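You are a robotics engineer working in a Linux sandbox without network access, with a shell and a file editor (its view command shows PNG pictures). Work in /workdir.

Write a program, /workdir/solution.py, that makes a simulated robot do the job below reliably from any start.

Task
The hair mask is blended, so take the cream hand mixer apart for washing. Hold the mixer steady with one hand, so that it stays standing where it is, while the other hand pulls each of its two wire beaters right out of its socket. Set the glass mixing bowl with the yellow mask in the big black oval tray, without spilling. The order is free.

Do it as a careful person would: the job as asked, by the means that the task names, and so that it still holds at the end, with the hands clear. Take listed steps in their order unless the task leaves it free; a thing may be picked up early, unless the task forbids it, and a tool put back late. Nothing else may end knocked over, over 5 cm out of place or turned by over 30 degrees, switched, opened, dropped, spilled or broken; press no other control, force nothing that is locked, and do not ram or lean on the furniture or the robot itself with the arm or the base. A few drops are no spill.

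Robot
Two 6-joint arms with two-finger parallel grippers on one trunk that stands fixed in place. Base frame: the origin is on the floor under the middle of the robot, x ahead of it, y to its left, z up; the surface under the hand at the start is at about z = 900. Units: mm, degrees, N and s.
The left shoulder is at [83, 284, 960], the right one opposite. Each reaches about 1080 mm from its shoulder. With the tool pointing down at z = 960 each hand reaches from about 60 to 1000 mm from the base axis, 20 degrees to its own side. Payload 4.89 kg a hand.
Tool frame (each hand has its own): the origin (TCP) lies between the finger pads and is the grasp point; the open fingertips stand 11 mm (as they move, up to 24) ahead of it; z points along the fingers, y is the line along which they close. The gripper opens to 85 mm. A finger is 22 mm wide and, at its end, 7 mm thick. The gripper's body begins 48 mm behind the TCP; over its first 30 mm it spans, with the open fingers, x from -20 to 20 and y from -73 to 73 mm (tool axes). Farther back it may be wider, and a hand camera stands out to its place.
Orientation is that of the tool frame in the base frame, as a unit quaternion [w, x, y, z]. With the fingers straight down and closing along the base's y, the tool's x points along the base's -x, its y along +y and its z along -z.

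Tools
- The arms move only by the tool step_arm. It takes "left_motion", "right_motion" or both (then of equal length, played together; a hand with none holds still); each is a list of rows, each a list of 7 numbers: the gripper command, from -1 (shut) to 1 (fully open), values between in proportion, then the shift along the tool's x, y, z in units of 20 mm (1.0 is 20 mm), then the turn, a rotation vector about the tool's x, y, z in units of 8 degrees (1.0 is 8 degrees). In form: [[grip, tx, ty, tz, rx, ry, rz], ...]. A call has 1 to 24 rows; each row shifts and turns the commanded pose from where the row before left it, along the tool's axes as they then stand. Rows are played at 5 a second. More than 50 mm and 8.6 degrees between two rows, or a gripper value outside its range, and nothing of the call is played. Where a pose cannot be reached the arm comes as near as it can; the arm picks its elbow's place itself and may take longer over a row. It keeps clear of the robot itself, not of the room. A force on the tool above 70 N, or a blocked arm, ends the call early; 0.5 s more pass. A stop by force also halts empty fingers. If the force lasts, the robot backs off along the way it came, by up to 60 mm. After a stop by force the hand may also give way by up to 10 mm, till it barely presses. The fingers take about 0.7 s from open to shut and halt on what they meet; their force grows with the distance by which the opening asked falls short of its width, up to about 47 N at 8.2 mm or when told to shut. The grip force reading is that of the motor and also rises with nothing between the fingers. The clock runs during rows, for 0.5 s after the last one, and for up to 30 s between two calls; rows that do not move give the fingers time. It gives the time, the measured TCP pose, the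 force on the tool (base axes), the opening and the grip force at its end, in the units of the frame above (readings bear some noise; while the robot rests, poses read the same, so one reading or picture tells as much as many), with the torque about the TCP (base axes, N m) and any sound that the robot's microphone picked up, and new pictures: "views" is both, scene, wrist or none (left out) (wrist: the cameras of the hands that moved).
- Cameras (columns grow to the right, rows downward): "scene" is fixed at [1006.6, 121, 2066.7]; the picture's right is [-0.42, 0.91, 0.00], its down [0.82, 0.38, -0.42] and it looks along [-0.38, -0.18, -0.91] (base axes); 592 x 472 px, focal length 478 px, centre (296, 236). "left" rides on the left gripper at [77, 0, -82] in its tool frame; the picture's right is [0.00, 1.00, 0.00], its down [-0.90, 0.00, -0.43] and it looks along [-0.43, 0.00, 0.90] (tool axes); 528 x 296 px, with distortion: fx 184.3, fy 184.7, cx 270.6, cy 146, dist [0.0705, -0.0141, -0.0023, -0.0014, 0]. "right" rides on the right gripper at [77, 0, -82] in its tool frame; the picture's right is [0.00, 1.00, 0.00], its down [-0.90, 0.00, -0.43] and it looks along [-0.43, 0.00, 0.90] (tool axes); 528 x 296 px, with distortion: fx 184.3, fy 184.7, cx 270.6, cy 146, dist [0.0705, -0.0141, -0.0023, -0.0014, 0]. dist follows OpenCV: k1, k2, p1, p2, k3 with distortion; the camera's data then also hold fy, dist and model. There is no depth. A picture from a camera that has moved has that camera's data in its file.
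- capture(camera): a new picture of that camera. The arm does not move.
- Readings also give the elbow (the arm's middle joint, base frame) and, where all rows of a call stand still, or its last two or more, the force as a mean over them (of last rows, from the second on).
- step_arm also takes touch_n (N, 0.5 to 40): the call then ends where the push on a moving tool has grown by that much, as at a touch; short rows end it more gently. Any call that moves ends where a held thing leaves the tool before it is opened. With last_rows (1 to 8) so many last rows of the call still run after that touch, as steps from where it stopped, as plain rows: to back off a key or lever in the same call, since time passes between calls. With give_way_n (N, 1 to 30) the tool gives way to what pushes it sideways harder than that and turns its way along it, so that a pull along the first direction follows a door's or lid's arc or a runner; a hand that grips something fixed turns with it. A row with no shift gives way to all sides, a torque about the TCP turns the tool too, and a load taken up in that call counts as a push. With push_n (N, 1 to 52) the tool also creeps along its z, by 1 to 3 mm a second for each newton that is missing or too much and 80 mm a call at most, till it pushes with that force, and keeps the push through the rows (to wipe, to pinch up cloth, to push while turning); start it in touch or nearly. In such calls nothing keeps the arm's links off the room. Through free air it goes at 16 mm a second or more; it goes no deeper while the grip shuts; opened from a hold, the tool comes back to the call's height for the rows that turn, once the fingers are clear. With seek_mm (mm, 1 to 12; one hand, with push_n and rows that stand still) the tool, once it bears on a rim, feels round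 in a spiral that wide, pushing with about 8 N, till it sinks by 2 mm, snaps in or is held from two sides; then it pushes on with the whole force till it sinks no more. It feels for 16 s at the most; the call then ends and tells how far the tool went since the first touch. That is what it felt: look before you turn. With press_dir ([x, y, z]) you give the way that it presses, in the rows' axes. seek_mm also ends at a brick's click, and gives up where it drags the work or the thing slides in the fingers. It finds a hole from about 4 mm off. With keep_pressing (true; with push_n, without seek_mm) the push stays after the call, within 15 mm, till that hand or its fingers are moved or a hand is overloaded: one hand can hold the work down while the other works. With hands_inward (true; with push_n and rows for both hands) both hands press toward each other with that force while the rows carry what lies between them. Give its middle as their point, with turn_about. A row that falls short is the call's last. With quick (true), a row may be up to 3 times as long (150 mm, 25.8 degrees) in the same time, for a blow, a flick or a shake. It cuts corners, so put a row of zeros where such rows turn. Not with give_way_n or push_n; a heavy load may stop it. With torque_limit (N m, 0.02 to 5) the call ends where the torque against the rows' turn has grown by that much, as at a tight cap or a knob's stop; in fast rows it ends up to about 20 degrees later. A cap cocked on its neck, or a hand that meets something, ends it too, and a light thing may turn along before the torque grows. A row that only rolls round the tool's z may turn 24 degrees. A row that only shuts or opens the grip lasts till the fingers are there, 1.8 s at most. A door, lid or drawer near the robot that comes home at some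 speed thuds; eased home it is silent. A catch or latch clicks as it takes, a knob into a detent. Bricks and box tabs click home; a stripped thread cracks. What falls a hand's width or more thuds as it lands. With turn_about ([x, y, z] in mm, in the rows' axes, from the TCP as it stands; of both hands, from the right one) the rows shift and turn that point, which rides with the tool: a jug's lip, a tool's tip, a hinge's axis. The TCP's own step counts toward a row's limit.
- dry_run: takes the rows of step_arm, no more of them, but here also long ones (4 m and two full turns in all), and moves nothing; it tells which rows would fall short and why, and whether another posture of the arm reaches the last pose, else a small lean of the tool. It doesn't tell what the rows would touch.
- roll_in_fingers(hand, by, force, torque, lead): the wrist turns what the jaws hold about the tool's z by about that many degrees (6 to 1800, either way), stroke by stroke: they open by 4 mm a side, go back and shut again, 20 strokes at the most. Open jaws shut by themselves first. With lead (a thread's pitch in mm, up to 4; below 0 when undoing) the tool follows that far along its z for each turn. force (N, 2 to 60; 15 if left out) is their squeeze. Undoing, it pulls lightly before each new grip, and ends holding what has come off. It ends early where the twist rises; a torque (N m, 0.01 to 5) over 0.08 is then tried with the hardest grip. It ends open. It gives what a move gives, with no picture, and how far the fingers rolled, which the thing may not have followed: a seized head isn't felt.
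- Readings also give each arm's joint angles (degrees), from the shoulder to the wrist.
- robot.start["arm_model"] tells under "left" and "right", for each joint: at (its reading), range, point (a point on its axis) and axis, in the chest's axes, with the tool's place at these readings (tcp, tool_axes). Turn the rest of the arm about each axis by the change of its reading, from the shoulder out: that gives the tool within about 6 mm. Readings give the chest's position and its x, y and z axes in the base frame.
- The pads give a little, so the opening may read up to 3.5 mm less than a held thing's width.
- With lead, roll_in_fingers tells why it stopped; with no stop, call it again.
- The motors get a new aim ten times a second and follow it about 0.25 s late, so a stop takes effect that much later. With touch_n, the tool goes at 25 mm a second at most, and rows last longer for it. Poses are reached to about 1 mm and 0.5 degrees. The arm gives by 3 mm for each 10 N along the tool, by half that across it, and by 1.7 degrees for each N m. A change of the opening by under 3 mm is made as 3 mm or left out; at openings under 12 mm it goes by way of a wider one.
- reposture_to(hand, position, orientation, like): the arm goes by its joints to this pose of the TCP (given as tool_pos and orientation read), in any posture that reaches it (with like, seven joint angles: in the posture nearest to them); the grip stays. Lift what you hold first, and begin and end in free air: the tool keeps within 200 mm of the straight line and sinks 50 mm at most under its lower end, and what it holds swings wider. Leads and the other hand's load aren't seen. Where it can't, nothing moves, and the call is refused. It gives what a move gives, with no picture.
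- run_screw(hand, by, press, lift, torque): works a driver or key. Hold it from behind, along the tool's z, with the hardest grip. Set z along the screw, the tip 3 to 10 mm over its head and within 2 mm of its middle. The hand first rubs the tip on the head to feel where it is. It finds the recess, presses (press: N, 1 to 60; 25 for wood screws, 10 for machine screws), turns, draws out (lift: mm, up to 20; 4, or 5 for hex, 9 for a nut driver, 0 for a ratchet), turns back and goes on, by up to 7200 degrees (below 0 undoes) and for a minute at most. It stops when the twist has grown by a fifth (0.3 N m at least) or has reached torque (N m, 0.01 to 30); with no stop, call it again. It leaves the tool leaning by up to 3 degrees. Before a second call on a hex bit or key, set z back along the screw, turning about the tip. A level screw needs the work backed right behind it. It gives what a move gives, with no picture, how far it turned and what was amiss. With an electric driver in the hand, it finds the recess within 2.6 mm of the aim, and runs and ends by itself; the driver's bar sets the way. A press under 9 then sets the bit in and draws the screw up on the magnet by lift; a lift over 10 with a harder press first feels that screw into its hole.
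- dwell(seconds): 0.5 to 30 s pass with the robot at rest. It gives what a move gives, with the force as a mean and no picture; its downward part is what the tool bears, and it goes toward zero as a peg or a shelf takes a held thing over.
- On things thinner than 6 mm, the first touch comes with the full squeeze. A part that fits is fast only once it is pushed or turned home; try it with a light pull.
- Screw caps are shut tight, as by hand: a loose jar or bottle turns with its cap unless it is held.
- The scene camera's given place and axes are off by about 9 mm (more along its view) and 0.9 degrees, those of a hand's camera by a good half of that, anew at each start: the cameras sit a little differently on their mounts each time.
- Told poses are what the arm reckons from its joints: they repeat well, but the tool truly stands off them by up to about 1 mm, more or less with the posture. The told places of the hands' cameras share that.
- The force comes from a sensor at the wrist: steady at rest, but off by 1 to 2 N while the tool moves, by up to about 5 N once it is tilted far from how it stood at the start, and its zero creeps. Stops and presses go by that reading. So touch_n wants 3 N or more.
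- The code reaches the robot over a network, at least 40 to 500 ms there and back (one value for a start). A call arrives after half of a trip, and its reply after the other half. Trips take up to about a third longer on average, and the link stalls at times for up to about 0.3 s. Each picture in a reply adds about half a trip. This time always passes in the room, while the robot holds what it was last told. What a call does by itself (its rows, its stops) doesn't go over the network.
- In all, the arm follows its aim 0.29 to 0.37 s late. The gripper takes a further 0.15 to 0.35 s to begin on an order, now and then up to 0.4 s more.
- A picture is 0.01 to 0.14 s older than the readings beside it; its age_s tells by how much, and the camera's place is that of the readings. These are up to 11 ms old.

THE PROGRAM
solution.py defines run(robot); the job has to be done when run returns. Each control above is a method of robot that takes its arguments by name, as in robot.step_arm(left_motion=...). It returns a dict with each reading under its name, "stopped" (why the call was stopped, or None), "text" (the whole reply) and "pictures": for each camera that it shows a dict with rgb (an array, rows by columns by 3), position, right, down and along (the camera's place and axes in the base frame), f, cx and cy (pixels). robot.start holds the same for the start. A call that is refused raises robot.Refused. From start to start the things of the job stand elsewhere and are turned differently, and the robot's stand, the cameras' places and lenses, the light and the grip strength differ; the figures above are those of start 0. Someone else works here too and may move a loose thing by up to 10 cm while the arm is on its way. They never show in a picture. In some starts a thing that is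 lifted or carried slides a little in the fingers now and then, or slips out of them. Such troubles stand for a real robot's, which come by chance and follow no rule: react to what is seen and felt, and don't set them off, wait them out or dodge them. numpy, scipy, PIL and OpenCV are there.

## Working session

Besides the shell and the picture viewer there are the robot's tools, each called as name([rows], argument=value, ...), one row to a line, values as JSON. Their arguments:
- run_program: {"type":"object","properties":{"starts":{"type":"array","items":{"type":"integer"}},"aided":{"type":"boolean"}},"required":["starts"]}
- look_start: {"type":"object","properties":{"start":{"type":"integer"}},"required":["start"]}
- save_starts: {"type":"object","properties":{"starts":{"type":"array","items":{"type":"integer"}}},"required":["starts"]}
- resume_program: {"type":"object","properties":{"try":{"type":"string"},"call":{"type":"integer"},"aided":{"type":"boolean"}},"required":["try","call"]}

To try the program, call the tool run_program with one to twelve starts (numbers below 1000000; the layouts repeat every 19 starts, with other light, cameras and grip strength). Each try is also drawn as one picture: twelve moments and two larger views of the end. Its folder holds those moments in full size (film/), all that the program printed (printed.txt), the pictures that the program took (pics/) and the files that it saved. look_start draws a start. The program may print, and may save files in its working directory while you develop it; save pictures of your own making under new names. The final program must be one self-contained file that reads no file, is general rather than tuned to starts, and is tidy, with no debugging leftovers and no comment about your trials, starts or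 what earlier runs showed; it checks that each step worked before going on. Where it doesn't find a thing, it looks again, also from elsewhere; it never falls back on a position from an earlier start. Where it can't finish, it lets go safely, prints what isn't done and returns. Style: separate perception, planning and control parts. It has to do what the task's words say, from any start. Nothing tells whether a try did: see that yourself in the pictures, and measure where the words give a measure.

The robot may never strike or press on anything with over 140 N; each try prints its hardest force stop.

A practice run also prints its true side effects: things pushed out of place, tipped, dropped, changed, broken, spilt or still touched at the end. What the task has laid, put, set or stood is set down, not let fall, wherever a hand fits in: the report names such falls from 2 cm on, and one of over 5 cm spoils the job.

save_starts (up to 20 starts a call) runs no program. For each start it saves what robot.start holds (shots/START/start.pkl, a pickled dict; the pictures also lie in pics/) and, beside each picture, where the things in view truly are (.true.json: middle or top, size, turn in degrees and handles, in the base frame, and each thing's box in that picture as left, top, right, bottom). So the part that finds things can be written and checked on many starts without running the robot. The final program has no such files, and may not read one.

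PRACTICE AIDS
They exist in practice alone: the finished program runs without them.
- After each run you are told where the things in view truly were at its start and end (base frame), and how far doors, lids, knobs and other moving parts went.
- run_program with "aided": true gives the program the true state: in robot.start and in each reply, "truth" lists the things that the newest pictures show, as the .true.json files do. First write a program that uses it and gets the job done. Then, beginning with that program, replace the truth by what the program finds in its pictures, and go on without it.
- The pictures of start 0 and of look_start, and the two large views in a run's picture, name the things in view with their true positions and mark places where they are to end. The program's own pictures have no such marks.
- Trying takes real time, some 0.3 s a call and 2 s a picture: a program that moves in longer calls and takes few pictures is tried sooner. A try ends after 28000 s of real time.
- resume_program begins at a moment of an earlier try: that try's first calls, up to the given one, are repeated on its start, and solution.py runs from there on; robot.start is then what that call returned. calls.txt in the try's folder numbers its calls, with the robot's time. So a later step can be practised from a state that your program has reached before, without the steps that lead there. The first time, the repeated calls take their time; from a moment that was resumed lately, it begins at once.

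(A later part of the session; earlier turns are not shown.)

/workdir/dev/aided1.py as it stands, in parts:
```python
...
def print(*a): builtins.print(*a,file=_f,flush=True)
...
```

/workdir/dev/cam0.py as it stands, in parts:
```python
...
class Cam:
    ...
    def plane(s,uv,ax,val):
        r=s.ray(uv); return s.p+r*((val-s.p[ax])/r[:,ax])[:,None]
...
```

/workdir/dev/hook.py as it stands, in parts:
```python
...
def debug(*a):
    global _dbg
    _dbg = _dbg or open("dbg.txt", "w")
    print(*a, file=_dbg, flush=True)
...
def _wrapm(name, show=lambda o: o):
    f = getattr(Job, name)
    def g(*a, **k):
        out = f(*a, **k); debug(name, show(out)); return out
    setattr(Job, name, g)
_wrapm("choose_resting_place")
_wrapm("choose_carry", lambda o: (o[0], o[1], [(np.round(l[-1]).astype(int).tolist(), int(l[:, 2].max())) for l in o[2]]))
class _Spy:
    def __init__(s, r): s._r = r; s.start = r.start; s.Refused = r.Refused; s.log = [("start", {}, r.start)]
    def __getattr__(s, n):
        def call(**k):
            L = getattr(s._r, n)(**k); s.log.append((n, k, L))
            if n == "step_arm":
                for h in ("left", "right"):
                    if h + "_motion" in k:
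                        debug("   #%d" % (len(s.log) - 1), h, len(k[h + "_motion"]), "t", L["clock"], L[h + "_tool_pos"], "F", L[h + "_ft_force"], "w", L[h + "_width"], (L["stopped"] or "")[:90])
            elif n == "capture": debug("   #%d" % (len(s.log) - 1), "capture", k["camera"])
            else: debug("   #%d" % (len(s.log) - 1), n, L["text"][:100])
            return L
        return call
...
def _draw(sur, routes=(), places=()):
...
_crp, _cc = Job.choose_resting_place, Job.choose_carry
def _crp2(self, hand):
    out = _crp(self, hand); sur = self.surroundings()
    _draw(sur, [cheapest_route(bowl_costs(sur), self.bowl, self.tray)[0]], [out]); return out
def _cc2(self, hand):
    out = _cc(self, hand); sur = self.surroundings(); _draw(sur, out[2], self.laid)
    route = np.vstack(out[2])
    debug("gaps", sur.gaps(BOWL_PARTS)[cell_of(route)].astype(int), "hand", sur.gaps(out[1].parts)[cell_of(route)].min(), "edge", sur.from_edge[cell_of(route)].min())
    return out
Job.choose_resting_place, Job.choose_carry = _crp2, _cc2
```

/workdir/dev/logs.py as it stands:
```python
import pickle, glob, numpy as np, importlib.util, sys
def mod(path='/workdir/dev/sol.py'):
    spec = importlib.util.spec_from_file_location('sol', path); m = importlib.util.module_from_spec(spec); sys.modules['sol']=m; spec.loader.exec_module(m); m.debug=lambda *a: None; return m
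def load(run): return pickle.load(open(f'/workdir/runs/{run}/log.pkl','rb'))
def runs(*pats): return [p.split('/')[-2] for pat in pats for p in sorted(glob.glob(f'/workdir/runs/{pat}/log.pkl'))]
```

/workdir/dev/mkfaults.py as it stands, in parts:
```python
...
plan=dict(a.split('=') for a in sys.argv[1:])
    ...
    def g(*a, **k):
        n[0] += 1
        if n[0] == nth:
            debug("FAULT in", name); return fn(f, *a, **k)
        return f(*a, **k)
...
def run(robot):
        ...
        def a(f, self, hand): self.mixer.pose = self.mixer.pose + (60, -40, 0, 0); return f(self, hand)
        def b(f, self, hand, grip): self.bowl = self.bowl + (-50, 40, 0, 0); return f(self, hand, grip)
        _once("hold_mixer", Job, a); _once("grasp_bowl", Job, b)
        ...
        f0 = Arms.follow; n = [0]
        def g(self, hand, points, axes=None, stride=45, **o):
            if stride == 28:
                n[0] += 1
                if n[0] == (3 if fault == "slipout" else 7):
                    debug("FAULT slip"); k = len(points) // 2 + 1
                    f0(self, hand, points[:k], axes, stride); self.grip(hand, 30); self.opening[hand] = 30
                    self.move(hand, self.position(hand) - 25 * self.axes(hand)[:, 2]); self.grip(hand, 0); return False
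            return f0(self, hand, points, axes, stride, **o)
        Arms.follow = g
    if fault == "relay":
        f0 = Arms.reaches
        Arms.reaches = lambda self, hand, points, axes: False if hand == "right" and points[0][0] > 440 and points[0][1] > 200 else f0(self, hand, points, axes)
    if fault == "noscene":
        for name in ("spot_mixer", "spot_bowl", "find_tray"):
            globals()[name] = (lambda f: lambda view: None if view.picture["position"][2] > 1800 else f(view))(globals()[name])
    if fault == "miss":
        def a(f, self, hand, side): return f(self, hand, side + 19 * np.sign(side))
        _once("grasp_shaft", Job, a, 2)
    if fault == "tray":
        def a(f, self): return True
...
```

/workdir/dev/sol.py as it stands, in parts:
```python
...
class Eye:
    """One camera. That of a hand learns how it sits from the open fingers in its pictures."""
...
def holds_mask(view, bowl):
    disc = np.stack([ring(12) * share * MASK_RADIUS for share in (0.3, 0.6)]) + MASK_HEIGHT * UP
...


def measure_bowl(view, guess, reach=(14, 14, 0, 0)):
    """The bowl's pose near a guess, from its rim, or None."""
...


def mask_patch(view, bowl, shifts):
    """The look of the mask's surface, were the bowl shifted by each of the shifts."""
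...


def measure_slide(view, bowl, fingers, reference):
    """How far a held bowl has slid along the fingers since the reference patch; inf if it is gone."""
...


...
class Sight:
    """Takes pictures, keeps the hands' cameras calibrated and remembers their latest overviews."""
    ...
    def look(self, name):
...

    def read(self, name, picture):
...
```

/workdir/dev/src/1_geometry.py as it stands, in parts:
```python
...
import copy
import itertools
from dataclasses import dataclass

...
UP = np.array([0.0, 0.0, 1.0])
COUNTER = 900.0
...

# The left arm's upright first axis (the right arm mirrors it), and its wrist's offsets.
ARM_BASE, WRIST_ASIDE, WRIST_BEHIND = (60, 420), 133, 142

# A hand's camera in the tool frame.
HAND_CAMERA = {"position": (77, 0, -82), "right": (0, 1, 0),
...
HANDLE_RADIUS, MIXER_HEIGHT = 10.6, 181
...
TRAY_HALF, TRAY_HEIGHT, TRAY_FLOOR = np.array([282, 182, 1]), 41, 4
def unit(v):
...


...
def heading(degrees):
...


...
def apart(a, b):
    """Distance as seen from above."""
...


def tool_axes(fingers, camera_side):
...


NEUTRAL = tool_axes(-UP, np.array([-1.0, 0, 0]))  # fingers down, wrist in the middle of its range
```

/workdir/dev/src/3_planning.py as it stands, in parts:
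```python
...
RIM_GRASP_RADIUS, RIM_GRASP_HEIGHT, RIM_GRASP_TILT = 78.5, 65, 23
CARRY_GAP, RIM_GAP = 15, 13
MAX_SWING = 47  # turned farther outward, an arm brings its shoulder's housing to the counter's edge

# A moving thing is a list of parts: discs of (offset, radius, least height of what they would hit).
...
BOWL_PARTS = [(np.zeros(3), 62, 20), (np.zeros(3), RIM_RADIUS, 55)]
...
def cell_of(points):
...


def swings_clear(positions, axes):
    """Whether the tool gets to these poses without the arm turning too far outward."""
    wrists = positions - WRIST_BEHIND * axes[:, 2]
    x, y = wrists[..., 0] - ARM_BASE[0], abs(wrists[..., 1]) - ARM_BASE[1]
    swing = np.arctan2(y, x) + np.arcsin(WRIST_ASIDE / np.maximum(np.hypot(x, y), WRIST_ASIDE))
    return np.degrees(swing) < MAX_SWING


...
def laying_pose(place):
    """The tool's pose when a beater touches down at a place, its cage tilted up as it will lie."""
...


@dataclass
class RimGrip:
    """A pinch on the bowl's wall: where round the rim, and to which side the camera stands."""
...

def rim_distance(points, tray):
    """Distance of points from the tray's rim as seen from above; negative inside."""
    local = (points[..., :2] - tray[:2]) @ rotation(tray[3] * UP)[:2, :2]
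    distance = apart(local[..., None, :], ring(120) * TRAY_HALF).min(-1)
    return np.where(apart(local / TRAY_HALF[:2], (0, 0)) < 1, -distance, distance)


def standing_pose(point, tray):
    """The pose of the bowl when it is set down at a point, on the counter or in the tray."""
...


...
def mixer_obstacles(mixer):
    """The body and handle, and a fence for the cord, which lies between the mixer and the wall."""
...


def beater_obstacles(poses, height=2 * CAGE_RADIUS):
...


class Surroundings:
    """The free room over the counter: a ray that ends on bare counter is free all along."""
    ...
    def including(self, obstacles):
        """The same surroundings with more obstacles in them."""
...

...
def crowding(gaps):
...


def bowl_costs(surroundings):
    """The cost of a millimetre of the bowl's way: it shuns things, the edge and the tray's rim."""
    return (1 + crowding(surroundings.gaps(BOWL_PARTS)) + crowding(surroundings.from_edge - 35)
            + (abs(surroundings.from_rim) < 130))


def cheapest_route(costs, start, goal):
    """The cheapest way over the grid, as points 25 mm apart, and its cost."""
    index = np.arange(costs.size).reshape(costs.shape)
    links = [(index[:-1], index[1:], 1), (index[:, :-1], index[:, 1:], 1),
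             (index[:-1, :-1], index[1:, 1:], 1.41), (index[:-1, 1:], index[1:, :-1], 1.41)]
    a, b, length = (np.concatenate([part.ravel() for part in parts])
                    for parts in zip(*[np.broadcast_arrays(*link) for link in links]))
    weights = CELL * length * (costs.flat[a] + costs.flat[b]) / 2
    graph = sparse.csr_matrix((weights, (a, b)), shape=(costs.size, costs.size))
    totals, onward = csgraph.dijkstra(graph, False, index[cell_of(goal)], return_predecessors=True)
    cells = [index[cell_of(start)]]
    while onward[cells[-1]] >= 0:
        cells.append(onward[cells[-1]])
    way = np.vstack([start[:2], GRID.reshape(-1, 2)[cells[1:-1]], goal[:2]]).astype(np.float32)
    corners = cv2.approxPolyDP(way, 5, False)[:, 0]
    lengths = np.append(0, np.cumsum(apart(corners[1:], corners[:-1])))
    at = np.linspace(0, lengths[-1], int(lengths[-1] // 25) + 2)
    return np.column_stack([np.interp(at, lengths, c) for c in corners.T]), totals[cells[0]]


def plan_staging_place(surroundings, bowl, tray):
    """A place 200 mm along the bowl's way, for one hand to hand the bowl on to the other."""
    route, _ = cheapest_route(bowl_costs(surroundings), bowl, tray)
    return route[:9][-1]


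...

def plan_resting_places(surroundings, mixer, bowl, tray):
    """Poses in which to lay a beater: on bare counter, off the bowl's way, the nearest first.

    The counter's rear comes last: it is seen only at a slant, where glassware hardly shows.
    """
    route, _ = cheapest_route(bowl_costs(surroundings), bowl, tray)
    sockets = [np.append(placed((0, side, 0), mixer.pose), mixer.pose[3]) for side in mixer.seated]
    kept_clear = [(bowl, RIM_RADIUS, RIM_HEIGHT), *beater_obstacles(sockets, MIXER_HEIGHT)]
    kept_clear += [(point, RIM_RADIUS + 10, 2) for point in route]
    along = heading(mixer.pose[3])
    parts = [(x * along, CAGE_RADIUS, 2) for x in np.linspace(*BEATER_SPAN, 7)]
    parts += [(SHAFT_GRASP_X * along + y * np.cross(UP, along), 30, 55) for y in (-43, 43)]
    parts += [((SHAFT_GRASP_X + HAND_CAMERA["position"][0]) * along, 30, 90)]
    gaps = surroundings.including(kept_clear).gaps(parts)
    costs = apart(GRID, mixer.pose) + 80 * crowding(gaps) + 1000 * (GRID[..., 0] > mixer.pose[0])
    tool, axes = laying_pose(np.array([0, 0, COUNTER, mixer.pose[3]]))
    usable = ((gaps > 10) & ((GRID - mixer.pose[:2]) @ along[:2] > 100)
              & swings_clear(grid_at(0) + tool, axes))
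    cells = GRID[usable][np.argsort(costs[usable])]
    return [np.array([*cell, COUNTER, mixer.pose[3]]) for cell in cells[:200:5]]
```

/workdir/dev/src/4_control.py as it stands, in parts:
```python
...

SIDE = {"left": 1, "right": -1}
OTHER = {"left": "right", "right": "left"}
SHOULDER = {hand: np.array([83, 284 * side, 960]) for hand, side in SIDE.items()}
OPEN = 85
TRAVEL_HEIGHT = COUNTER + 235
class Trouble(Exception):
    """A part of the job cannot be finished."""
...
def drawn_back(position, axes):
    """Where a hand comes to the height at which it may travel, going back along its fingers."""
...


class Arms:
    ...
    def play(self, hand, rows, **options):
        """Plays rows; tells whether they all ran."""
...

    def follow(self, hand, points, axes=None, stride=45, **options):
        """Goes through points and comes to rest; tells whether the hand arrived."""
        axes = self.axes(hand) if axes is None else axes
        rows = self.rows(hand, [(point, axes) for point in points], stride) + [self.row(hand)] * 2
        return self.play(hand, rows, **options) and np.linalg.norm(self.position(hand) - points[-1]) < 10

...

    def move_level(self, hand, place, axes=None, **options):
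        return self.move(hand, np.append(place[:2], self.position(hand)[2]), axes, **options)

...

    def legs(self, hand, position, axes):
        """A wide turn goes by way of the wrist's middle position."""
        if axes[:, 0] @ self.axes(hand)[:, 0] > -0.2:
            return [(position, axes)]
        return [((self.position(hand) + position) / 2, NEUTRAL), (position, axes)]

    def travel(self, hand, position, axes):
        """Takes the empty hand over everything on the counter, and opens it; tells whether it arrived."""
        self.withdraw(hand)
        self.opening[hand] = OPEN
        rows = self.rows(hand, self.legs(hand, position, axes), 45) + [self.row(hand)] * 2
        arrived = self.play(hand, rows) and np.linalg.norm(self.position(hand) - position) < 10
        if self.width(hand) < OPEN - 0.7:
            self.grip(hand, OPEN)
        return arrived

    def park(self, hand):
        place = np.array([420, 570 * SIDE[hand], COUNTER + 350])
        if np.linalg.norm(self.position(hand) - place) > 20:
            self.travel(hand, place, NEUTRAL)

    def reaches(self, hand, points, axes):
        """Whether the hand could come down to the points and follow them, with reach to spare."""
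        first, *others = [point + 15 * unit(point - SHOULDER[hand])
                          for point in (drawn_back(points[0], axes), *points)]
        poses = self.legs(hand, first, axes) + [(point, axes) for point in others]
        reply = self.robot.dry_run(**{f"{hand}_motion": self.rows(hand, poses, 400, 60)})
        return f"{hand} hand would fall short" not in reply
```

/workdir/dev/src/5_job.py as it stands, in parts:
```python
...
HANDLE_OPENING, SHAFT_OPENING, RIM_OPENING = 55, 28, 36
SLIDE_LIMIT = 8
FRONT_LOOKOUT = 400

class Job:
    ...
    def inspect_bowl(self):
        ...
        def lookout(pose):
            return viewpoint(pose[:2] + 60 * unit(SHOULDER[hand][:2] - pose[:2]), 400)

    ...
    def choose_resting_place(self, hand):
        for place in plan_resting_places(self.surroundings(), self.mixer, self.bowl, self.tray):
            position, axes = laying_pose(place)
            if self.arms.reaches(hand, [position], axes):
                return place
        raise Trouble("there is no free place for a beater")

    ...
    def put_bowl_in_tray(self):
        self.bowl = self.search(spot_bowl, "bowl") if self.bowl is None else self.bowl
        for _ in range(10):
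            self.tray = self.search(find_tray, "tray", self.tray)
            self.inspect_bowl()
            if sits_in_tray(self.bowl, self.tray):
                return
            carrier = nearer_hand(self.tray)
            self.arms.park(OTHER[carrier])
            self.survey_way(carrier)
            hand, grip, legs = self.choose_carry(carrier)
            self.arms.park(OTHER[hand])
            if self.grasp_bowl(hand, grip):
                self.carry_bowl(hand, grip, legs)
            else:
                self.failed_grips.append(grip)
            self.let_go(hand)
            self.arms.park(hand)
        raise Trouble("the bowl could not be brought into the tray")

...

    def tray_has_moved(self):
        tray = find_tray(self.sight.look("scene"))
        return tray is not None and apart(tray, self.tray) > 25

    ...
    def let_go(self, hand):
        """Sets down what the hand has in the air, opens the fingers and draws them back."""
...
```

View /tmp/a.png

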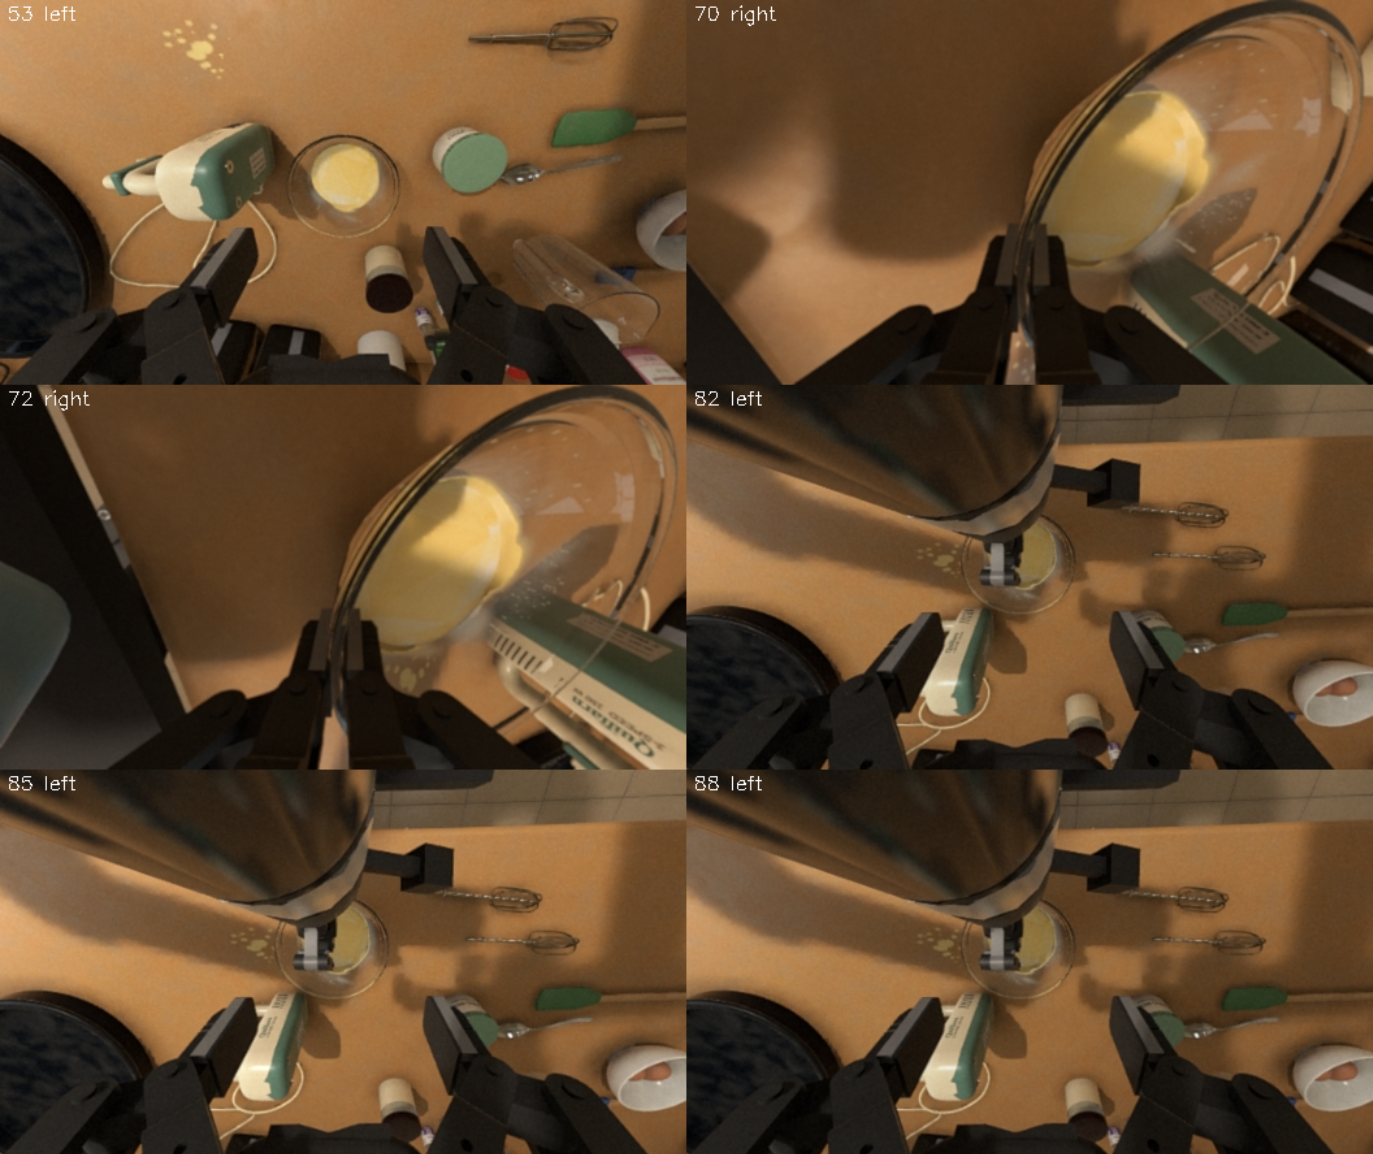

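```bash
cd /workdir/dev && cp -r src src_v3 && cat > edit.py <<'E'
def edit(p,*pairs):
    s=open(p).read()
    for a,b in pairs:
        if isinstance(a,tuple):
            assert s.count(a[0])==1,(p,a[0],s.count(a[0]))
            i=s.index(a[0]); j=s.index(a[1],i) if a[1] else len(s); s=s[:i]+b+s[j:]
        else:
            assert s.count(a)==1,(p,a,s.count(a))
            s=s.replace(a,b)
    open(p,'w').write(s)
E
python - <<'E'
from edit import edit
edit('src/1_geometry.py',
(("# The left arm's upright","# A hand's camera in the tool"),'''# The arms mirror each other. The wrist's middle lies behind the TCP and aside of the arm's plane.
SIDE = {"left": 1, "right": -1}
OTHER = {"left": "right", "right": "left"}
ARM_BASE = {hand: np.array([60, 420 * side, 960]) for hand, side in SIDE.items()}
WRIST_BEHIND, WRIST_ASIDE, WRIST_LINK = 242, 133, 100
PARKED_HAND = {hand: np.array([420, 570 * side, COUNTER + 350]) for hand, side in SIDE.items()}
PARKED_UPPER_ARM = {hand: np.array([115, 285 * side]) for hand, side in SIDE.items()}

'''),
("import itertools\n",""))
edit('src/3_planning.py',
('''    x, y = wrists[..., 0] - ARM_BASE[0], abs(wrists[..., 1]) - ARM_BASE[1]
''','''    x, y, _ = np.moveaxis(abs(wrists) - ARM_BASE["left"], -1, 0)
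'''),
('''MAX_SWING = 47 ''','''ARM_GAP = 140  # between the middles of a wrist and the other arm
MAX_SWING = 47 '''),
(("@dataclass\nclass RimGrip","def rim_distance"),'''def rim_grasp(bowl, flip):
    """A pinch on the bowl's wall where its yaw points; `flip` (1 or -1) gives the camera's side."""
    out, tilt = heading(bowl[3]), np.radians(RIM_GRASP_TILT)
    return (bowl[:3] + RIM_GRASP_RADIUS * out + RIM_GRASP_HEIGHT * UP,
            tool_axes(-np.sin(tilt) * out - np.cos(tilt) * UP, flip * np.cross(out, UP)))


def pinched_bowl(position, axes, flip):
    """The pose of a bowl that hangs in the fingers; the inverse of rim_grasp."""
    out = flip * np.cross(UP, axes[:, 0])
    return np.append(position - RIM_GRASP_RADIUS * out - RIM_GRASP_HEIGHT * UP,
                     np.degrees(np.arctan2(out[1], out[0])))


'''),
(("def bowl_costs","def cheapest_route"),''),
(("def plan_staging_place","def plan_resting_places"),'''def plan_route(surroundings, bowl, tray):
    """The bowl's way into the tray: it shuns things, the counter's edge and the tray's rim."""
    costs = (1 + crowding(surroundings.gaps(BOWL_PARTS)) + crowding(surroundings.from_edge - 35)
             + (abs(surroundings.from_rim) < 130))
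    return cheapest_route(costs, bowl, tray)


def plan_heights(surroundings, route, tray):
    """Heights of the bowl's underside along a route: it goes high only where it has to."""
    over_rim = TRAY_HEIGHT + RIM_GAP
    heights = np.interp(rim_distance(route, tray), (-130, -95, 95, 130),
                        (LOW_CARRY, over_rim, over_rim, CARRY_GAP))
    for part, lift in zip(BOWL_PARTS, (over_rim, MIXER_HEIGHT + CARRY_GAP)):
        blocked = surroundings.gaps([part])[cell_of(route)] < -5
        heights = np.maximum(heights, lift * ndimage.binary_dilation(blocked))
    return heights


def hand_gaps(surroundings, route, hand, yaw, flip):
    """Along the bowl's route, the least gap round the outer finger, gripper, camera and wrist."""
    position, axes = rim_grasp(np.array([0, 0, 0, yaw]), flip)
    out, side = heading(yaw), axes[:, 0]
    parts = [(92 * out, 22, 30), (125 * out, 45, 80), (111 * out + 77 * side, 28, 115)]
    wrists = route + (position - WRIST_BEHIND * axes[:, 2])[:2]
    links = wrists + WRIST_LINK * unit(ARM_BASE[hand][:2] - wrists)
    from_other_arm = apart([wrists, links], PARKED_UPPER_ARM[OTHER[hand]]).min(0) - ARM_GAP
    return np.minimum(surroundings.gaps(parts)[cell_of(route)], from_other_arm)


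def cheapest_turning(costs, effort):
    """For each first column, the cheapest way down the rows by neighbouring columns, and its cost."""
    count = costs.shape[1]
    choices = (np.arange(count)[:, None] + (0, -1, 1)) % count
    ways, totals = np.arange(count)[:, None], costs[-1]
    for row in costs[-2::-1]:
        options = totals[choices] + (0, effort, effort)
        onward = choices[np.arange(count), options.argmin(1)]
        ways, totals = np.column_stack([np.arange(count), ways[onward]]), row + options.min(1)
    return ways, totals


@dataclass
class Carry:
    hand: str
    flip: int
    poses: np.ndarray  # of the bowl; the yaw points to where its rim is pinched

    @property
    def grip(self):
        return self.hand, self.flip, self.poses[0, 3]

    def legs(self):
        """The poses in stretches that end low, where the bowl can be checked and set down."""
        low, ends = self.poses[:, 2] <= COUNTER + LOW_CARRY, [1]
        for i in range(2, len(low)):
            if low[i - 1] and (i - ends[-1] >= 7 or not low[i]):
                ends.append(i)
        return np.split(self.poses, ends)


def plan_carries(surroundings, route, tray, hand):
    """Ways to hold the bowl along a route, turning it to make room for the hand; the best first."""
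    places = np.column_stack([route, COUNTER + plan_heights(surroundings, route, tray)])
    yaws, plans = np.arange(0, 360, 10), []
    facing = heading(yaws)[:, :2] @ unit(ARM_BASE[hand][:2] - route[0])
    for flip in (1, -1):
        gaps = np.column_stack([hand_gaps(surroundings, route, hand, yaw, flip) for yaw in yaws])
        twisted = flip * heading(yaws)[:, 1] > 0.2  # near the end of the wrist's range
        ways, totals = cheapest_turning(crowding(gaps) + 1000 * twisted, effort=0.5)
        totals += 4 * crowding(gaps[0]) - 12 * facing
        plans += [(totals[i], Carry(hand, flip, np.column_stack([places, yaws[ways[i]]])))
                  for i in np.flatnonzero((gaps[0] > 0) & ~twisted)]
    return [carry for _, carry in sorted(plans, key=lambda plan: plan[0])]


'''),
('''    route, _ = cheapest_route(bowl_costs(surroundings), bowl, tray)
''','''    route = plan_route(surroundings, bowl, tray)
'''),
('''as points 25 mm apart, and its cost."""''','''as points 25 mm apart."""'''),
("    totals, onward = csgraph","    _, onward = csgraph"),
(" for c in corners.T]), totals[cells[0]]"," for c in corners.T])"),
("CARRY_GAP, RIM_GAP = 15, 13\n","CARRY_GAP, RIM_GAP = 15, 13\nLOW_CARRY = TRAY_FLOOR + CARRY_GAP\n"))
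edit('src/4_control.py',
(('SIDE = {"left": 1','OPEN = 85'),''),
(("    def follow(self","    def move_level"),'''    def follow(self, hand, poses, stride=45, **options):
        """Goes through poses and comes to rest; tells whether the hand arrived."""
        ran = self.play(hand, self.rows(hand, poses, stride) + [self.row(hand)] * 2, **options)
        return ran and np.linalg.norm(self.position(hand) - poses[-1][0]) < 10

    def move(self, hand, position, axes=None, **options):
        return self.follow(hand, [(position, self.axes(hand) if axes is None else axes)], **options)

'''),
('''        rows = self.rows(hand, self.legs(hand, position, axes), 45) + [self.row(hand)] * 2
        arrived = self.play(hand, rows) and np.linalg.norm(self.position(hand) - position) < 10
''','''        arrived = self.follow(hand, self.way_to(hand, position, axes))
'''),
("    def legs(self","    def way_to(self"),
(("    def park(self",None),'''    def park(self, hand):
        if np.linalg.norm(self.position(hand) - PARKED_HAND[hand]) > 20:
            self.travel(hand, PARKED_HAND[hand], NEUTRAL)

    def reaches(self, hand, poses):
        """Whether the hand could come down to the poses and follow them, with reach to spare."""
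        above = drawn_back(*poses[0]), poses[0][1]
        first, *others = [(position + 15 * unit(position - ARM_BASE[hand]), axes)
                          for position, axes in (above, *poses)]
        rows = self.rows(hand, self.way_to(hand, *first) + others, 400, 60)
        return f"{hand} hand would fall short" not in self.robot.dry_run(**{f"{hand}_motion": rows[:24]})

'''))
edit('src/5_job.py',
("unit(SHOULDER[hand][:2] - pose[:2])","unit(ARM_BASE[hand][:2] - pose[:2])"),
('''            position, axes = laying_pose(place)
            if self.arms.reaches(hand, [position], axes):''','''            if self.arms.reaches(hand, [laying_pose(place)]):'''),
(("            hand, grip, legs = self.choose_carry","    def tray_has_moved"),'''            carry = self.choose_carry(carrier)
            self.arms.park(OTHER[carry.hand])
            if self.grasp_bowl(carry):
                self.carry_bowl(carry)
            else:
                self.failed_grips.append(carry.grip)
            self.let_go(carry.hand)
            self.arms.park(carry.hand)
        raise Trouble("the bowl could not be brought into the tray")

    def choose_carry(self, carrier):
        """The best carry that is in reach; failing that, the other hand brings the bowl nearer."""
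        surroundings = self.surroundings()
        route = plan_route(surroundings, self.bowl, self.tray)
        for hand, stretch in ((carrier, route), (OTHER[carrier], route[:9])):
            carries = plan_carries(surroundings, stretch, self.tray, hand)
            for carry in sorted(carries, key=lambda carry: self.failed_grips.count(carry.grip)):
                samples = carry.poses[::len(carry.poses) // 16 + 1]
                if self.arms.reaches(hand, [rim_grasp(pose, carry.flip) for pose in samples]):
                    return carry
        raise Trouble("the bowl is out of reach")

    def grasp_bowl(self, carry):
        """Closes in on the rim, measuring it twice on the way, and pinches it."""
        hand, flip, yaw = carry.grip

        def target(distance):
            position, axes = rim_grasp(np.append(self.bowl[:3], yaw), flip)
            return position - distance * axes[:, 2], axes

        position, axes = target(0)
        if not self.arms.travel(hand, drawn_back(position, axes), axes):
            return False
        self.arms.grip(hand, RIM_OPENING)
        for go, distance in ((self.arms.move, 70), (self.arms.reach_in, 0)):
            pose = measure_bowl(self.sight.look(hand), self.bowl, reach=(8, 8, 0, 0))
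            if pose is None:
                return False
            self.bowl = pose
            if not go(hand, *target(distance)):
                return False
        return holds_mask(self.sight.look(hand), self.bowl) and 1.5 < self.arms.grip(hand, 0) < 10

    def carry_bowl(self, carry):
        """Carries the bowl leg by leg; stops where it has slid or where the tray has been moved."""
        hand = carry.hand

        def hanging():
            return pinched_bowl(self.arms.position(hand), self.arms.axes(hand), carry.flip)

        reference = mask_patch(self.sight.look(hand), hanging(), np.zeros((1, 3)))[0]
        self.lifting.add(hand)
        slide = 0
        for leg in carry.legs():
            high = leg[:, 2].max() > COUNTER + TRAY_HEIGHT
            if slide > SLIDE_LIMIT or (high and self.tray_has_moved()):
                break
            start = self.arms.position(hand)
            poses = [rim_grasp(pose + (0, 0, slide, 0), carry.flip) for pose in leg]
            arrived = self.arms.follow(hand, poses, stride=CARRY_STRIDE)
            view = self.sight.look(hand)
            slide = measure_slide(view, hanging(), self.arms.axes(hand)[:, 2], reference)
            if not arrived:
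                if high and slide <= SLIDE_LIMIT:
                    self.arms.move_level(hand, start, stride=CARRY_STRIDE)
                break
        self.bowl = standing_pose(hanging(), self.tray)

'''),
("SLIDE_LIMIT = 8\n","CARRY_STRIDE, SLIDE_LIMIT = 28, 8\n"))
edit('hook.py',
(('_wrapm("choose_carry"','class _Spy'),'''_wrapm("choose_carry", lambda o: (o.grip, [(np.round(l[-1]).astype(int).tolist(), int(l[:, 2].max())) for l in o.legs()]))
'''),
("[cheapest_route(bowl_costs(sur), self.bowl, self.tray)[0]]","[plan_route(sur, self.bowl, self.tray)]"),
(("    out = _cc(self, hand)","Job.choose_resting_place, Job.choose_carry = "),'''    out = _cc(self, hand); sur = self.surroundings(); _draw(sur, out.legs(), self.laid)
    route = out.poses[:, :2]
    debug("gaps", sur.gaps(BOWL_PARTS)[cell_of(route)].astype(int), "edge", sur.from_edge[cell_of(route)].min())
    debug("yaws", out.poses[:, 3].astype(int))
    debug("hand", np.array([hand_gaps(sur, route[i:i + 1], out.hand, out.poses[i, 3], out.flip)[0] for i in range(len(route))]).astype(int))
    return out
'''))
s=open('mkfaults.py').read()
s=s.replace("def b(f, self, hand, grip): self.bowl = self.bowl + (-50, 40, 0, 0); return f(self, hand, grip)","def b(f, self, carry): self.bowl = self.bowl + (-50, 40, 0, 0); return f(self, carry)")
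s=s.replace("def g(self, hand, points, axes=None, stride=45, **o):","def g(self, hand, points, stride=45, **o):").replace("f0(self, hand, points[:k], axes, stride)","f0(self, hand, points[:k], stride)").replace("return f0(self, hand, points, axes, stride, **o)","return f0(self, hand, points, stride, **o)")
s=s.replace('lambda self, hand, points, axes: False if hand == "right" and points[0][0] > 440 and points[0][1] > 200 else f0(self, hand, points, axes)','lambda self, hand, poses: False if hand == "right" and poses[0][0][0] > 440 and poses[0][0][1] > 200 else f0(self, hand, poses)')
open('mkfaults.py','w').write(s)
E
./build.sh; cat > t10.py <<'E'
from logs import *
import sys,time,re
np.set_printoptions(precision=0, suppress=True, linewidth=250)
S=mod()
for r in runs(*sys.argv[1:]):
    L=load(r); w={'left':85,'right':85}
    class R: start=L[0][2]
    S.Eye.calibrate=lambda s,p:None
    sight=S.Sight(R,lambda h:w[h]); T={}
    for i,(n,k,rep) in enumerate(L):
        for t in rep.get('truth',[]): T[t['name']]=np.array(t.get('centre',t.get('top')))
        if n=='capture': sight.read(k['camera'],rep['pictures'][k['camera']])
        if n=='dry_run' and 'right_motion' in k: break
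    mixer=np.array([T['hand mixer'][0]-8.5,T['hand mixer'][1]+63,900,90]); bowl=np.append(T['glass mixing bowl'][:2],(900,0)); tray=np.append(T['black tray'][:2],(900,152))
    laid=[np.array([T[b][0],T[b][1]-62,900,90]) for b in ('left beater','right beater')]
    t0=time.process_time()
    sur=S.Surroundings(sight.overviews,bowl,tray).including(S.mixer_obstacles(mixer)+S.beater_obstacles(laid))
    route=S.plan_route(sur,bowl,tray); cs=S.plan_carries(sur,route,tray,'right'); dt=time.process_time()-t0
    print(r,bowl[:2]-mixer[:2],mixer[0],'t %.1f'%dt,[(c.flip,int(c.poses[0,3])) for c in cs[:7]])
    c=cs[0]; print('   yaw ',c.poses[:22,3],c.poses[-1,3]); print('   hand',np.array([S.hand_gaps(sur,route[i:i+1],'right',c.poses[i,3],c.flip)[0] for i in range(22)]))
E
python t10.py '016*' '011_start3[78]'
```

```text
016_start40 [ 26. 103.] 546.5 t 0.3 [(1, 190), (1, 200), (1, 180), (-1, 170), (1, 170), (-1, 160), (-1, 150)]
   yaw  [190. 190. 190. 190. 200. 210. 210. 220. 220. 220. 220. 220. 220. 220. 220. 220. 220. 220. 220. 220. 220. 220.] 180.0
   hand [ 55.  76.  81.  59.  53.  59.  46.  58.  50.  45.  43.  54.  73.  94. 116. 138. 163. 187. 194. 202. 187. 166.]
016_start41 [ 68. 109.] 594.5 t 0.2 [(1, 190), (1, 180), (1, 170), (-1, 160), (-1, 150), (-1, 170), (1, 200)]
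   yaw  [190. 190. 190. 190. 190. 190. 190. 190. 190. 200. 200. 210. 210. 210. 210. 210. 210. 210. 210. 210. 210. 210.] 210.0
   hand [ 49.  66.  69.  90. 104.  81.  74.  58.  49.  60.  46.  58.  52.  63.  80.  98. 118. 141. 165. 189. 201. 192.]
016_start5001 [  0. 127.] 545.5 t 0.3 [(1, 210), (1, 200), (1, 190), (1, 180), (1, 220), (1, 170), (-1, 170)]
   yaw  [210. 210. 210. 210. 210. 220. 220. 230. 230. 230. 230. 230. 230. 230. 230. 230. 230. 230. 230. 230. 230. 230.] 170.0
   hand [ 52.  74.  82.  63.  52.  61.  50.  71.  67.  66.  85. 104. 125. 146. 169. 191. 180. 188. 171. 146. 124. 101.]
016_start5003 [-102.   99.] 545.5 t 0.2 [(1, 230), (1, 240), (1, 250), (1, 220), (1, 210), (1, 260), (-1, 110)]
   yaw  [230. 230. 230. 230. 230. 230. 230. 230. 230. 230. 230. 230. 230. 230. 230. 230. 230. 230. 230. 220. 210. 200.] 170.0
   hand [ 88.  78.  71.  67.  66.  73.  93. 113. 134. 156. 180. 186. 184. 187. 165. 144. 121. 100.  70.  68.  64.  63.]
016_start5004 [ 78. 121.] 544.5 t 0.2 [(1, 190), (1, 200), (1, 180), (1, 210), (1, 170), (-1, 170), (-1, 160)]
   yaw  [190. 200. 210. 220. 220. 230. 230. 230. 230. 230. 230. 230. 230. 230. 230. 230. 230. 230. 230. 230. 230. 230.] 230.0
   hand [ 44.  41.  38.  37.  30.  48.  48.  63.  89.  83.  77.  74.  73.  91. 111. 131. 153. 175. 192. 189. 189. 172.]
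016_start5005 [ 84. 111.] 545.5 t 0.3 [(1, 190), (1, 200), (1, 180), (-1, 160), (-1, 150), (-1, 170), (-1, 60)]
   yaw  [190. 200. 210. 220. 220. 230. 230. 230. 230. 230. 230. 230. 230. 230. 230. 230. 230. 230. 230. 230. 230. 230.] 200.0
   hand [ 37.  32.  30.  30.  35.  47.  48.  48.  72.  87.  79.  75.  74.  92. 111. 131. 152. 173. 183. 189. 188. 179.]
016_start5006 [ 10. 125.] 544.5 t 0.2 [(1, 210), (1, 200), (1, 190), (1, 180), (1, 220), (1, 170), (-1, 170)]
   yaw  [210. 210. 210. 210. 210. 220. 220. 230. 230. 230. 230. 230. 230. 230. 230. 230. 230. 230. 230. 230. 230. 230.] 180.0
   hand [ 52.  74.  86.  67.  54.  63.  52.  72.  68.  66.  81. 100. 121. 142. 165. 177. 188. 197. 179. 159. 139. 119.]
016_start5007 [ 48. 117.] 543.5 t 0.2 [(1, 190), (1, 200), (1, 180), (-1, 170), (-1, 160), (-1, 150), (1, 170)]
   yaw  [190. 190. 190. 190. 200. 210. 210. 220. 220. 230. 230. 230. 230. 230. 230. 230. 230. 230. 230. 230. 230. 230.] 180.0
   hand [ 58.  71.  75.  68.  60.  61.  52.  59.  49.  71.  67.  68.  86. 106. 127. 148. 171. 186. 184. 196. 178. 153.]
011_start37 [-34. 132.] 545.5 t 0.3 [(1, 220), (1, 210), (1, 230), (1, 200), (1, 190), (1, 180), (-1, 350)]
   yaw  [220. 220. 220. 220. 220. 230. 230. 230. 230. 230. 230. 230. 230. 230. 230. 230. 230. 230. 230. 230. 230. 230.] 230.0
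   hand [ 58.  73.  79.  62.  51.  72.  68.  66.  83. 102. 123. 144. 166. 181. 177. 188. 169. 149. 130. 112.  85.  67.]
011_start38 [ 30. 111.] 595.5 t 0.2 [(1, 200), (1, 190), (1, 180), (1, 170), (-1, 170), (-1, 160), (-1, 150)]
   yaw  [200. 200. 200. 200. 200. 200. 200. 200. 200. 200. 200. 200. 200. 200. 200. 200. 200. 200. 200. 200. 200. 200.] 200.0
   hand [ 41.  63.  82.  93.  89.  89.  92.  74.  64.  56.  51.  55.  73.  91. 111. 132. 156. 181. 197. 194. 173. 152.]
```

```bash
cd /workdir/dev && ./build.sh && wc -l src/*.py sol.py && ls /workdir/runs | tail -20 && cat build.sh && cat summ.py
```

```text
    92 src/1_geometry.py
   389 src/2_perception.py
   268 src/3_planning.py
   127 src/4_control.py
   301 src/5_job.py
  1177 sol.py
  2354 total
011_start39
011_start40
011_start41
015_start5000
015_start5001
015_start5002
015_start5003
015_start5004
015_start5005
015_start5006
015_start5007
015_start5008
016_start40
016_start41
016_start5001
016_start5003
016_start5004
016_start5005
016_start5006
016_start5007
#!/bin/bash
cd /workdir/dev; cat src/[1-9]_*.py > sol.py; cat sol.py hook.py > /workdir/solution.py
from logs import *
import sys,re
np.set_printoptions(precision=0, suppress=True, linewidth=200)
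for r in sorted(runs(*sys.argv[1:]),key=lambda r:(r[:3],int(r.split('start')[1]))):
    L=load(r); d=open(f'/workdir/runs/{r}/dbg.txt').read()
    first={}; moved={}
    for i,(n,k,R) in enumerate(L):
        for t in R.get('truth',[]) or []:
            c=np.array(t.get('centre',t.get('top',[0,0,0])),float)
            f=first.setdefault(t['name'],c)
            if np.linalg.norm(c-f)>3 and t['name'] not in moved: moved[t['name']]=(i,(c-f))
    mv={k:v for k,v in moved.items() if k!='lid' and 'beater' not in k and 'spindle' not in k and not ('bowl' in k and v[1][2]>0.5)}
    cal=[float(x) for x in re.findall(r'cal ([\d.]+)',d)]
    sl=re.findall(r'measure_slide (\S+)',d)
    sb=re.findall(r'seated_beaters (.*)',d)
    nones=re.findall(r'(\w+) None',d)
    stops=[x[:60] for x in re.findall(r'stopped in row \d+ \(\w+ hand\): (.*)',d) if 'changed by as much' not in x]
    gaps=[min(int(x) for x in g.split()[2:]) for g in re.findall(r'gaps \[([^\]]*)\]',d) if len(g.split())>3]
    print(r,'calls',len(L),'carries',d.count('choose_carry'),'slides',' '.join(sl),'| cal',min(cal[2:]),'| seated',sb,'| gap',gaps,'| None',nones,'| stops',stops,'| short',d.count('fall short'),'| reach',sum('out of reach' in R.get('text','') for n,k,R in L),'| leant',sum('leant' in R.get('text','') for n,k,R in L),'| pan',min(min(R['left_joint angles'][0],R['right_joint angles'][0]) for n,k,R in L if 'left_joint angles' in R),'| places',re.findall(r'choose_resting_place \[ *(\d+)\.? +(\d+)',d),'| top',max([int(x) for l in re.findall('choose_carry.*',d) for x in re.findall(r'\], (\d+)\)',l)]+[0]),'| moved',mv, '|',open(f'/workdir/runs/{r}/printed.txt').read().strip())
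```

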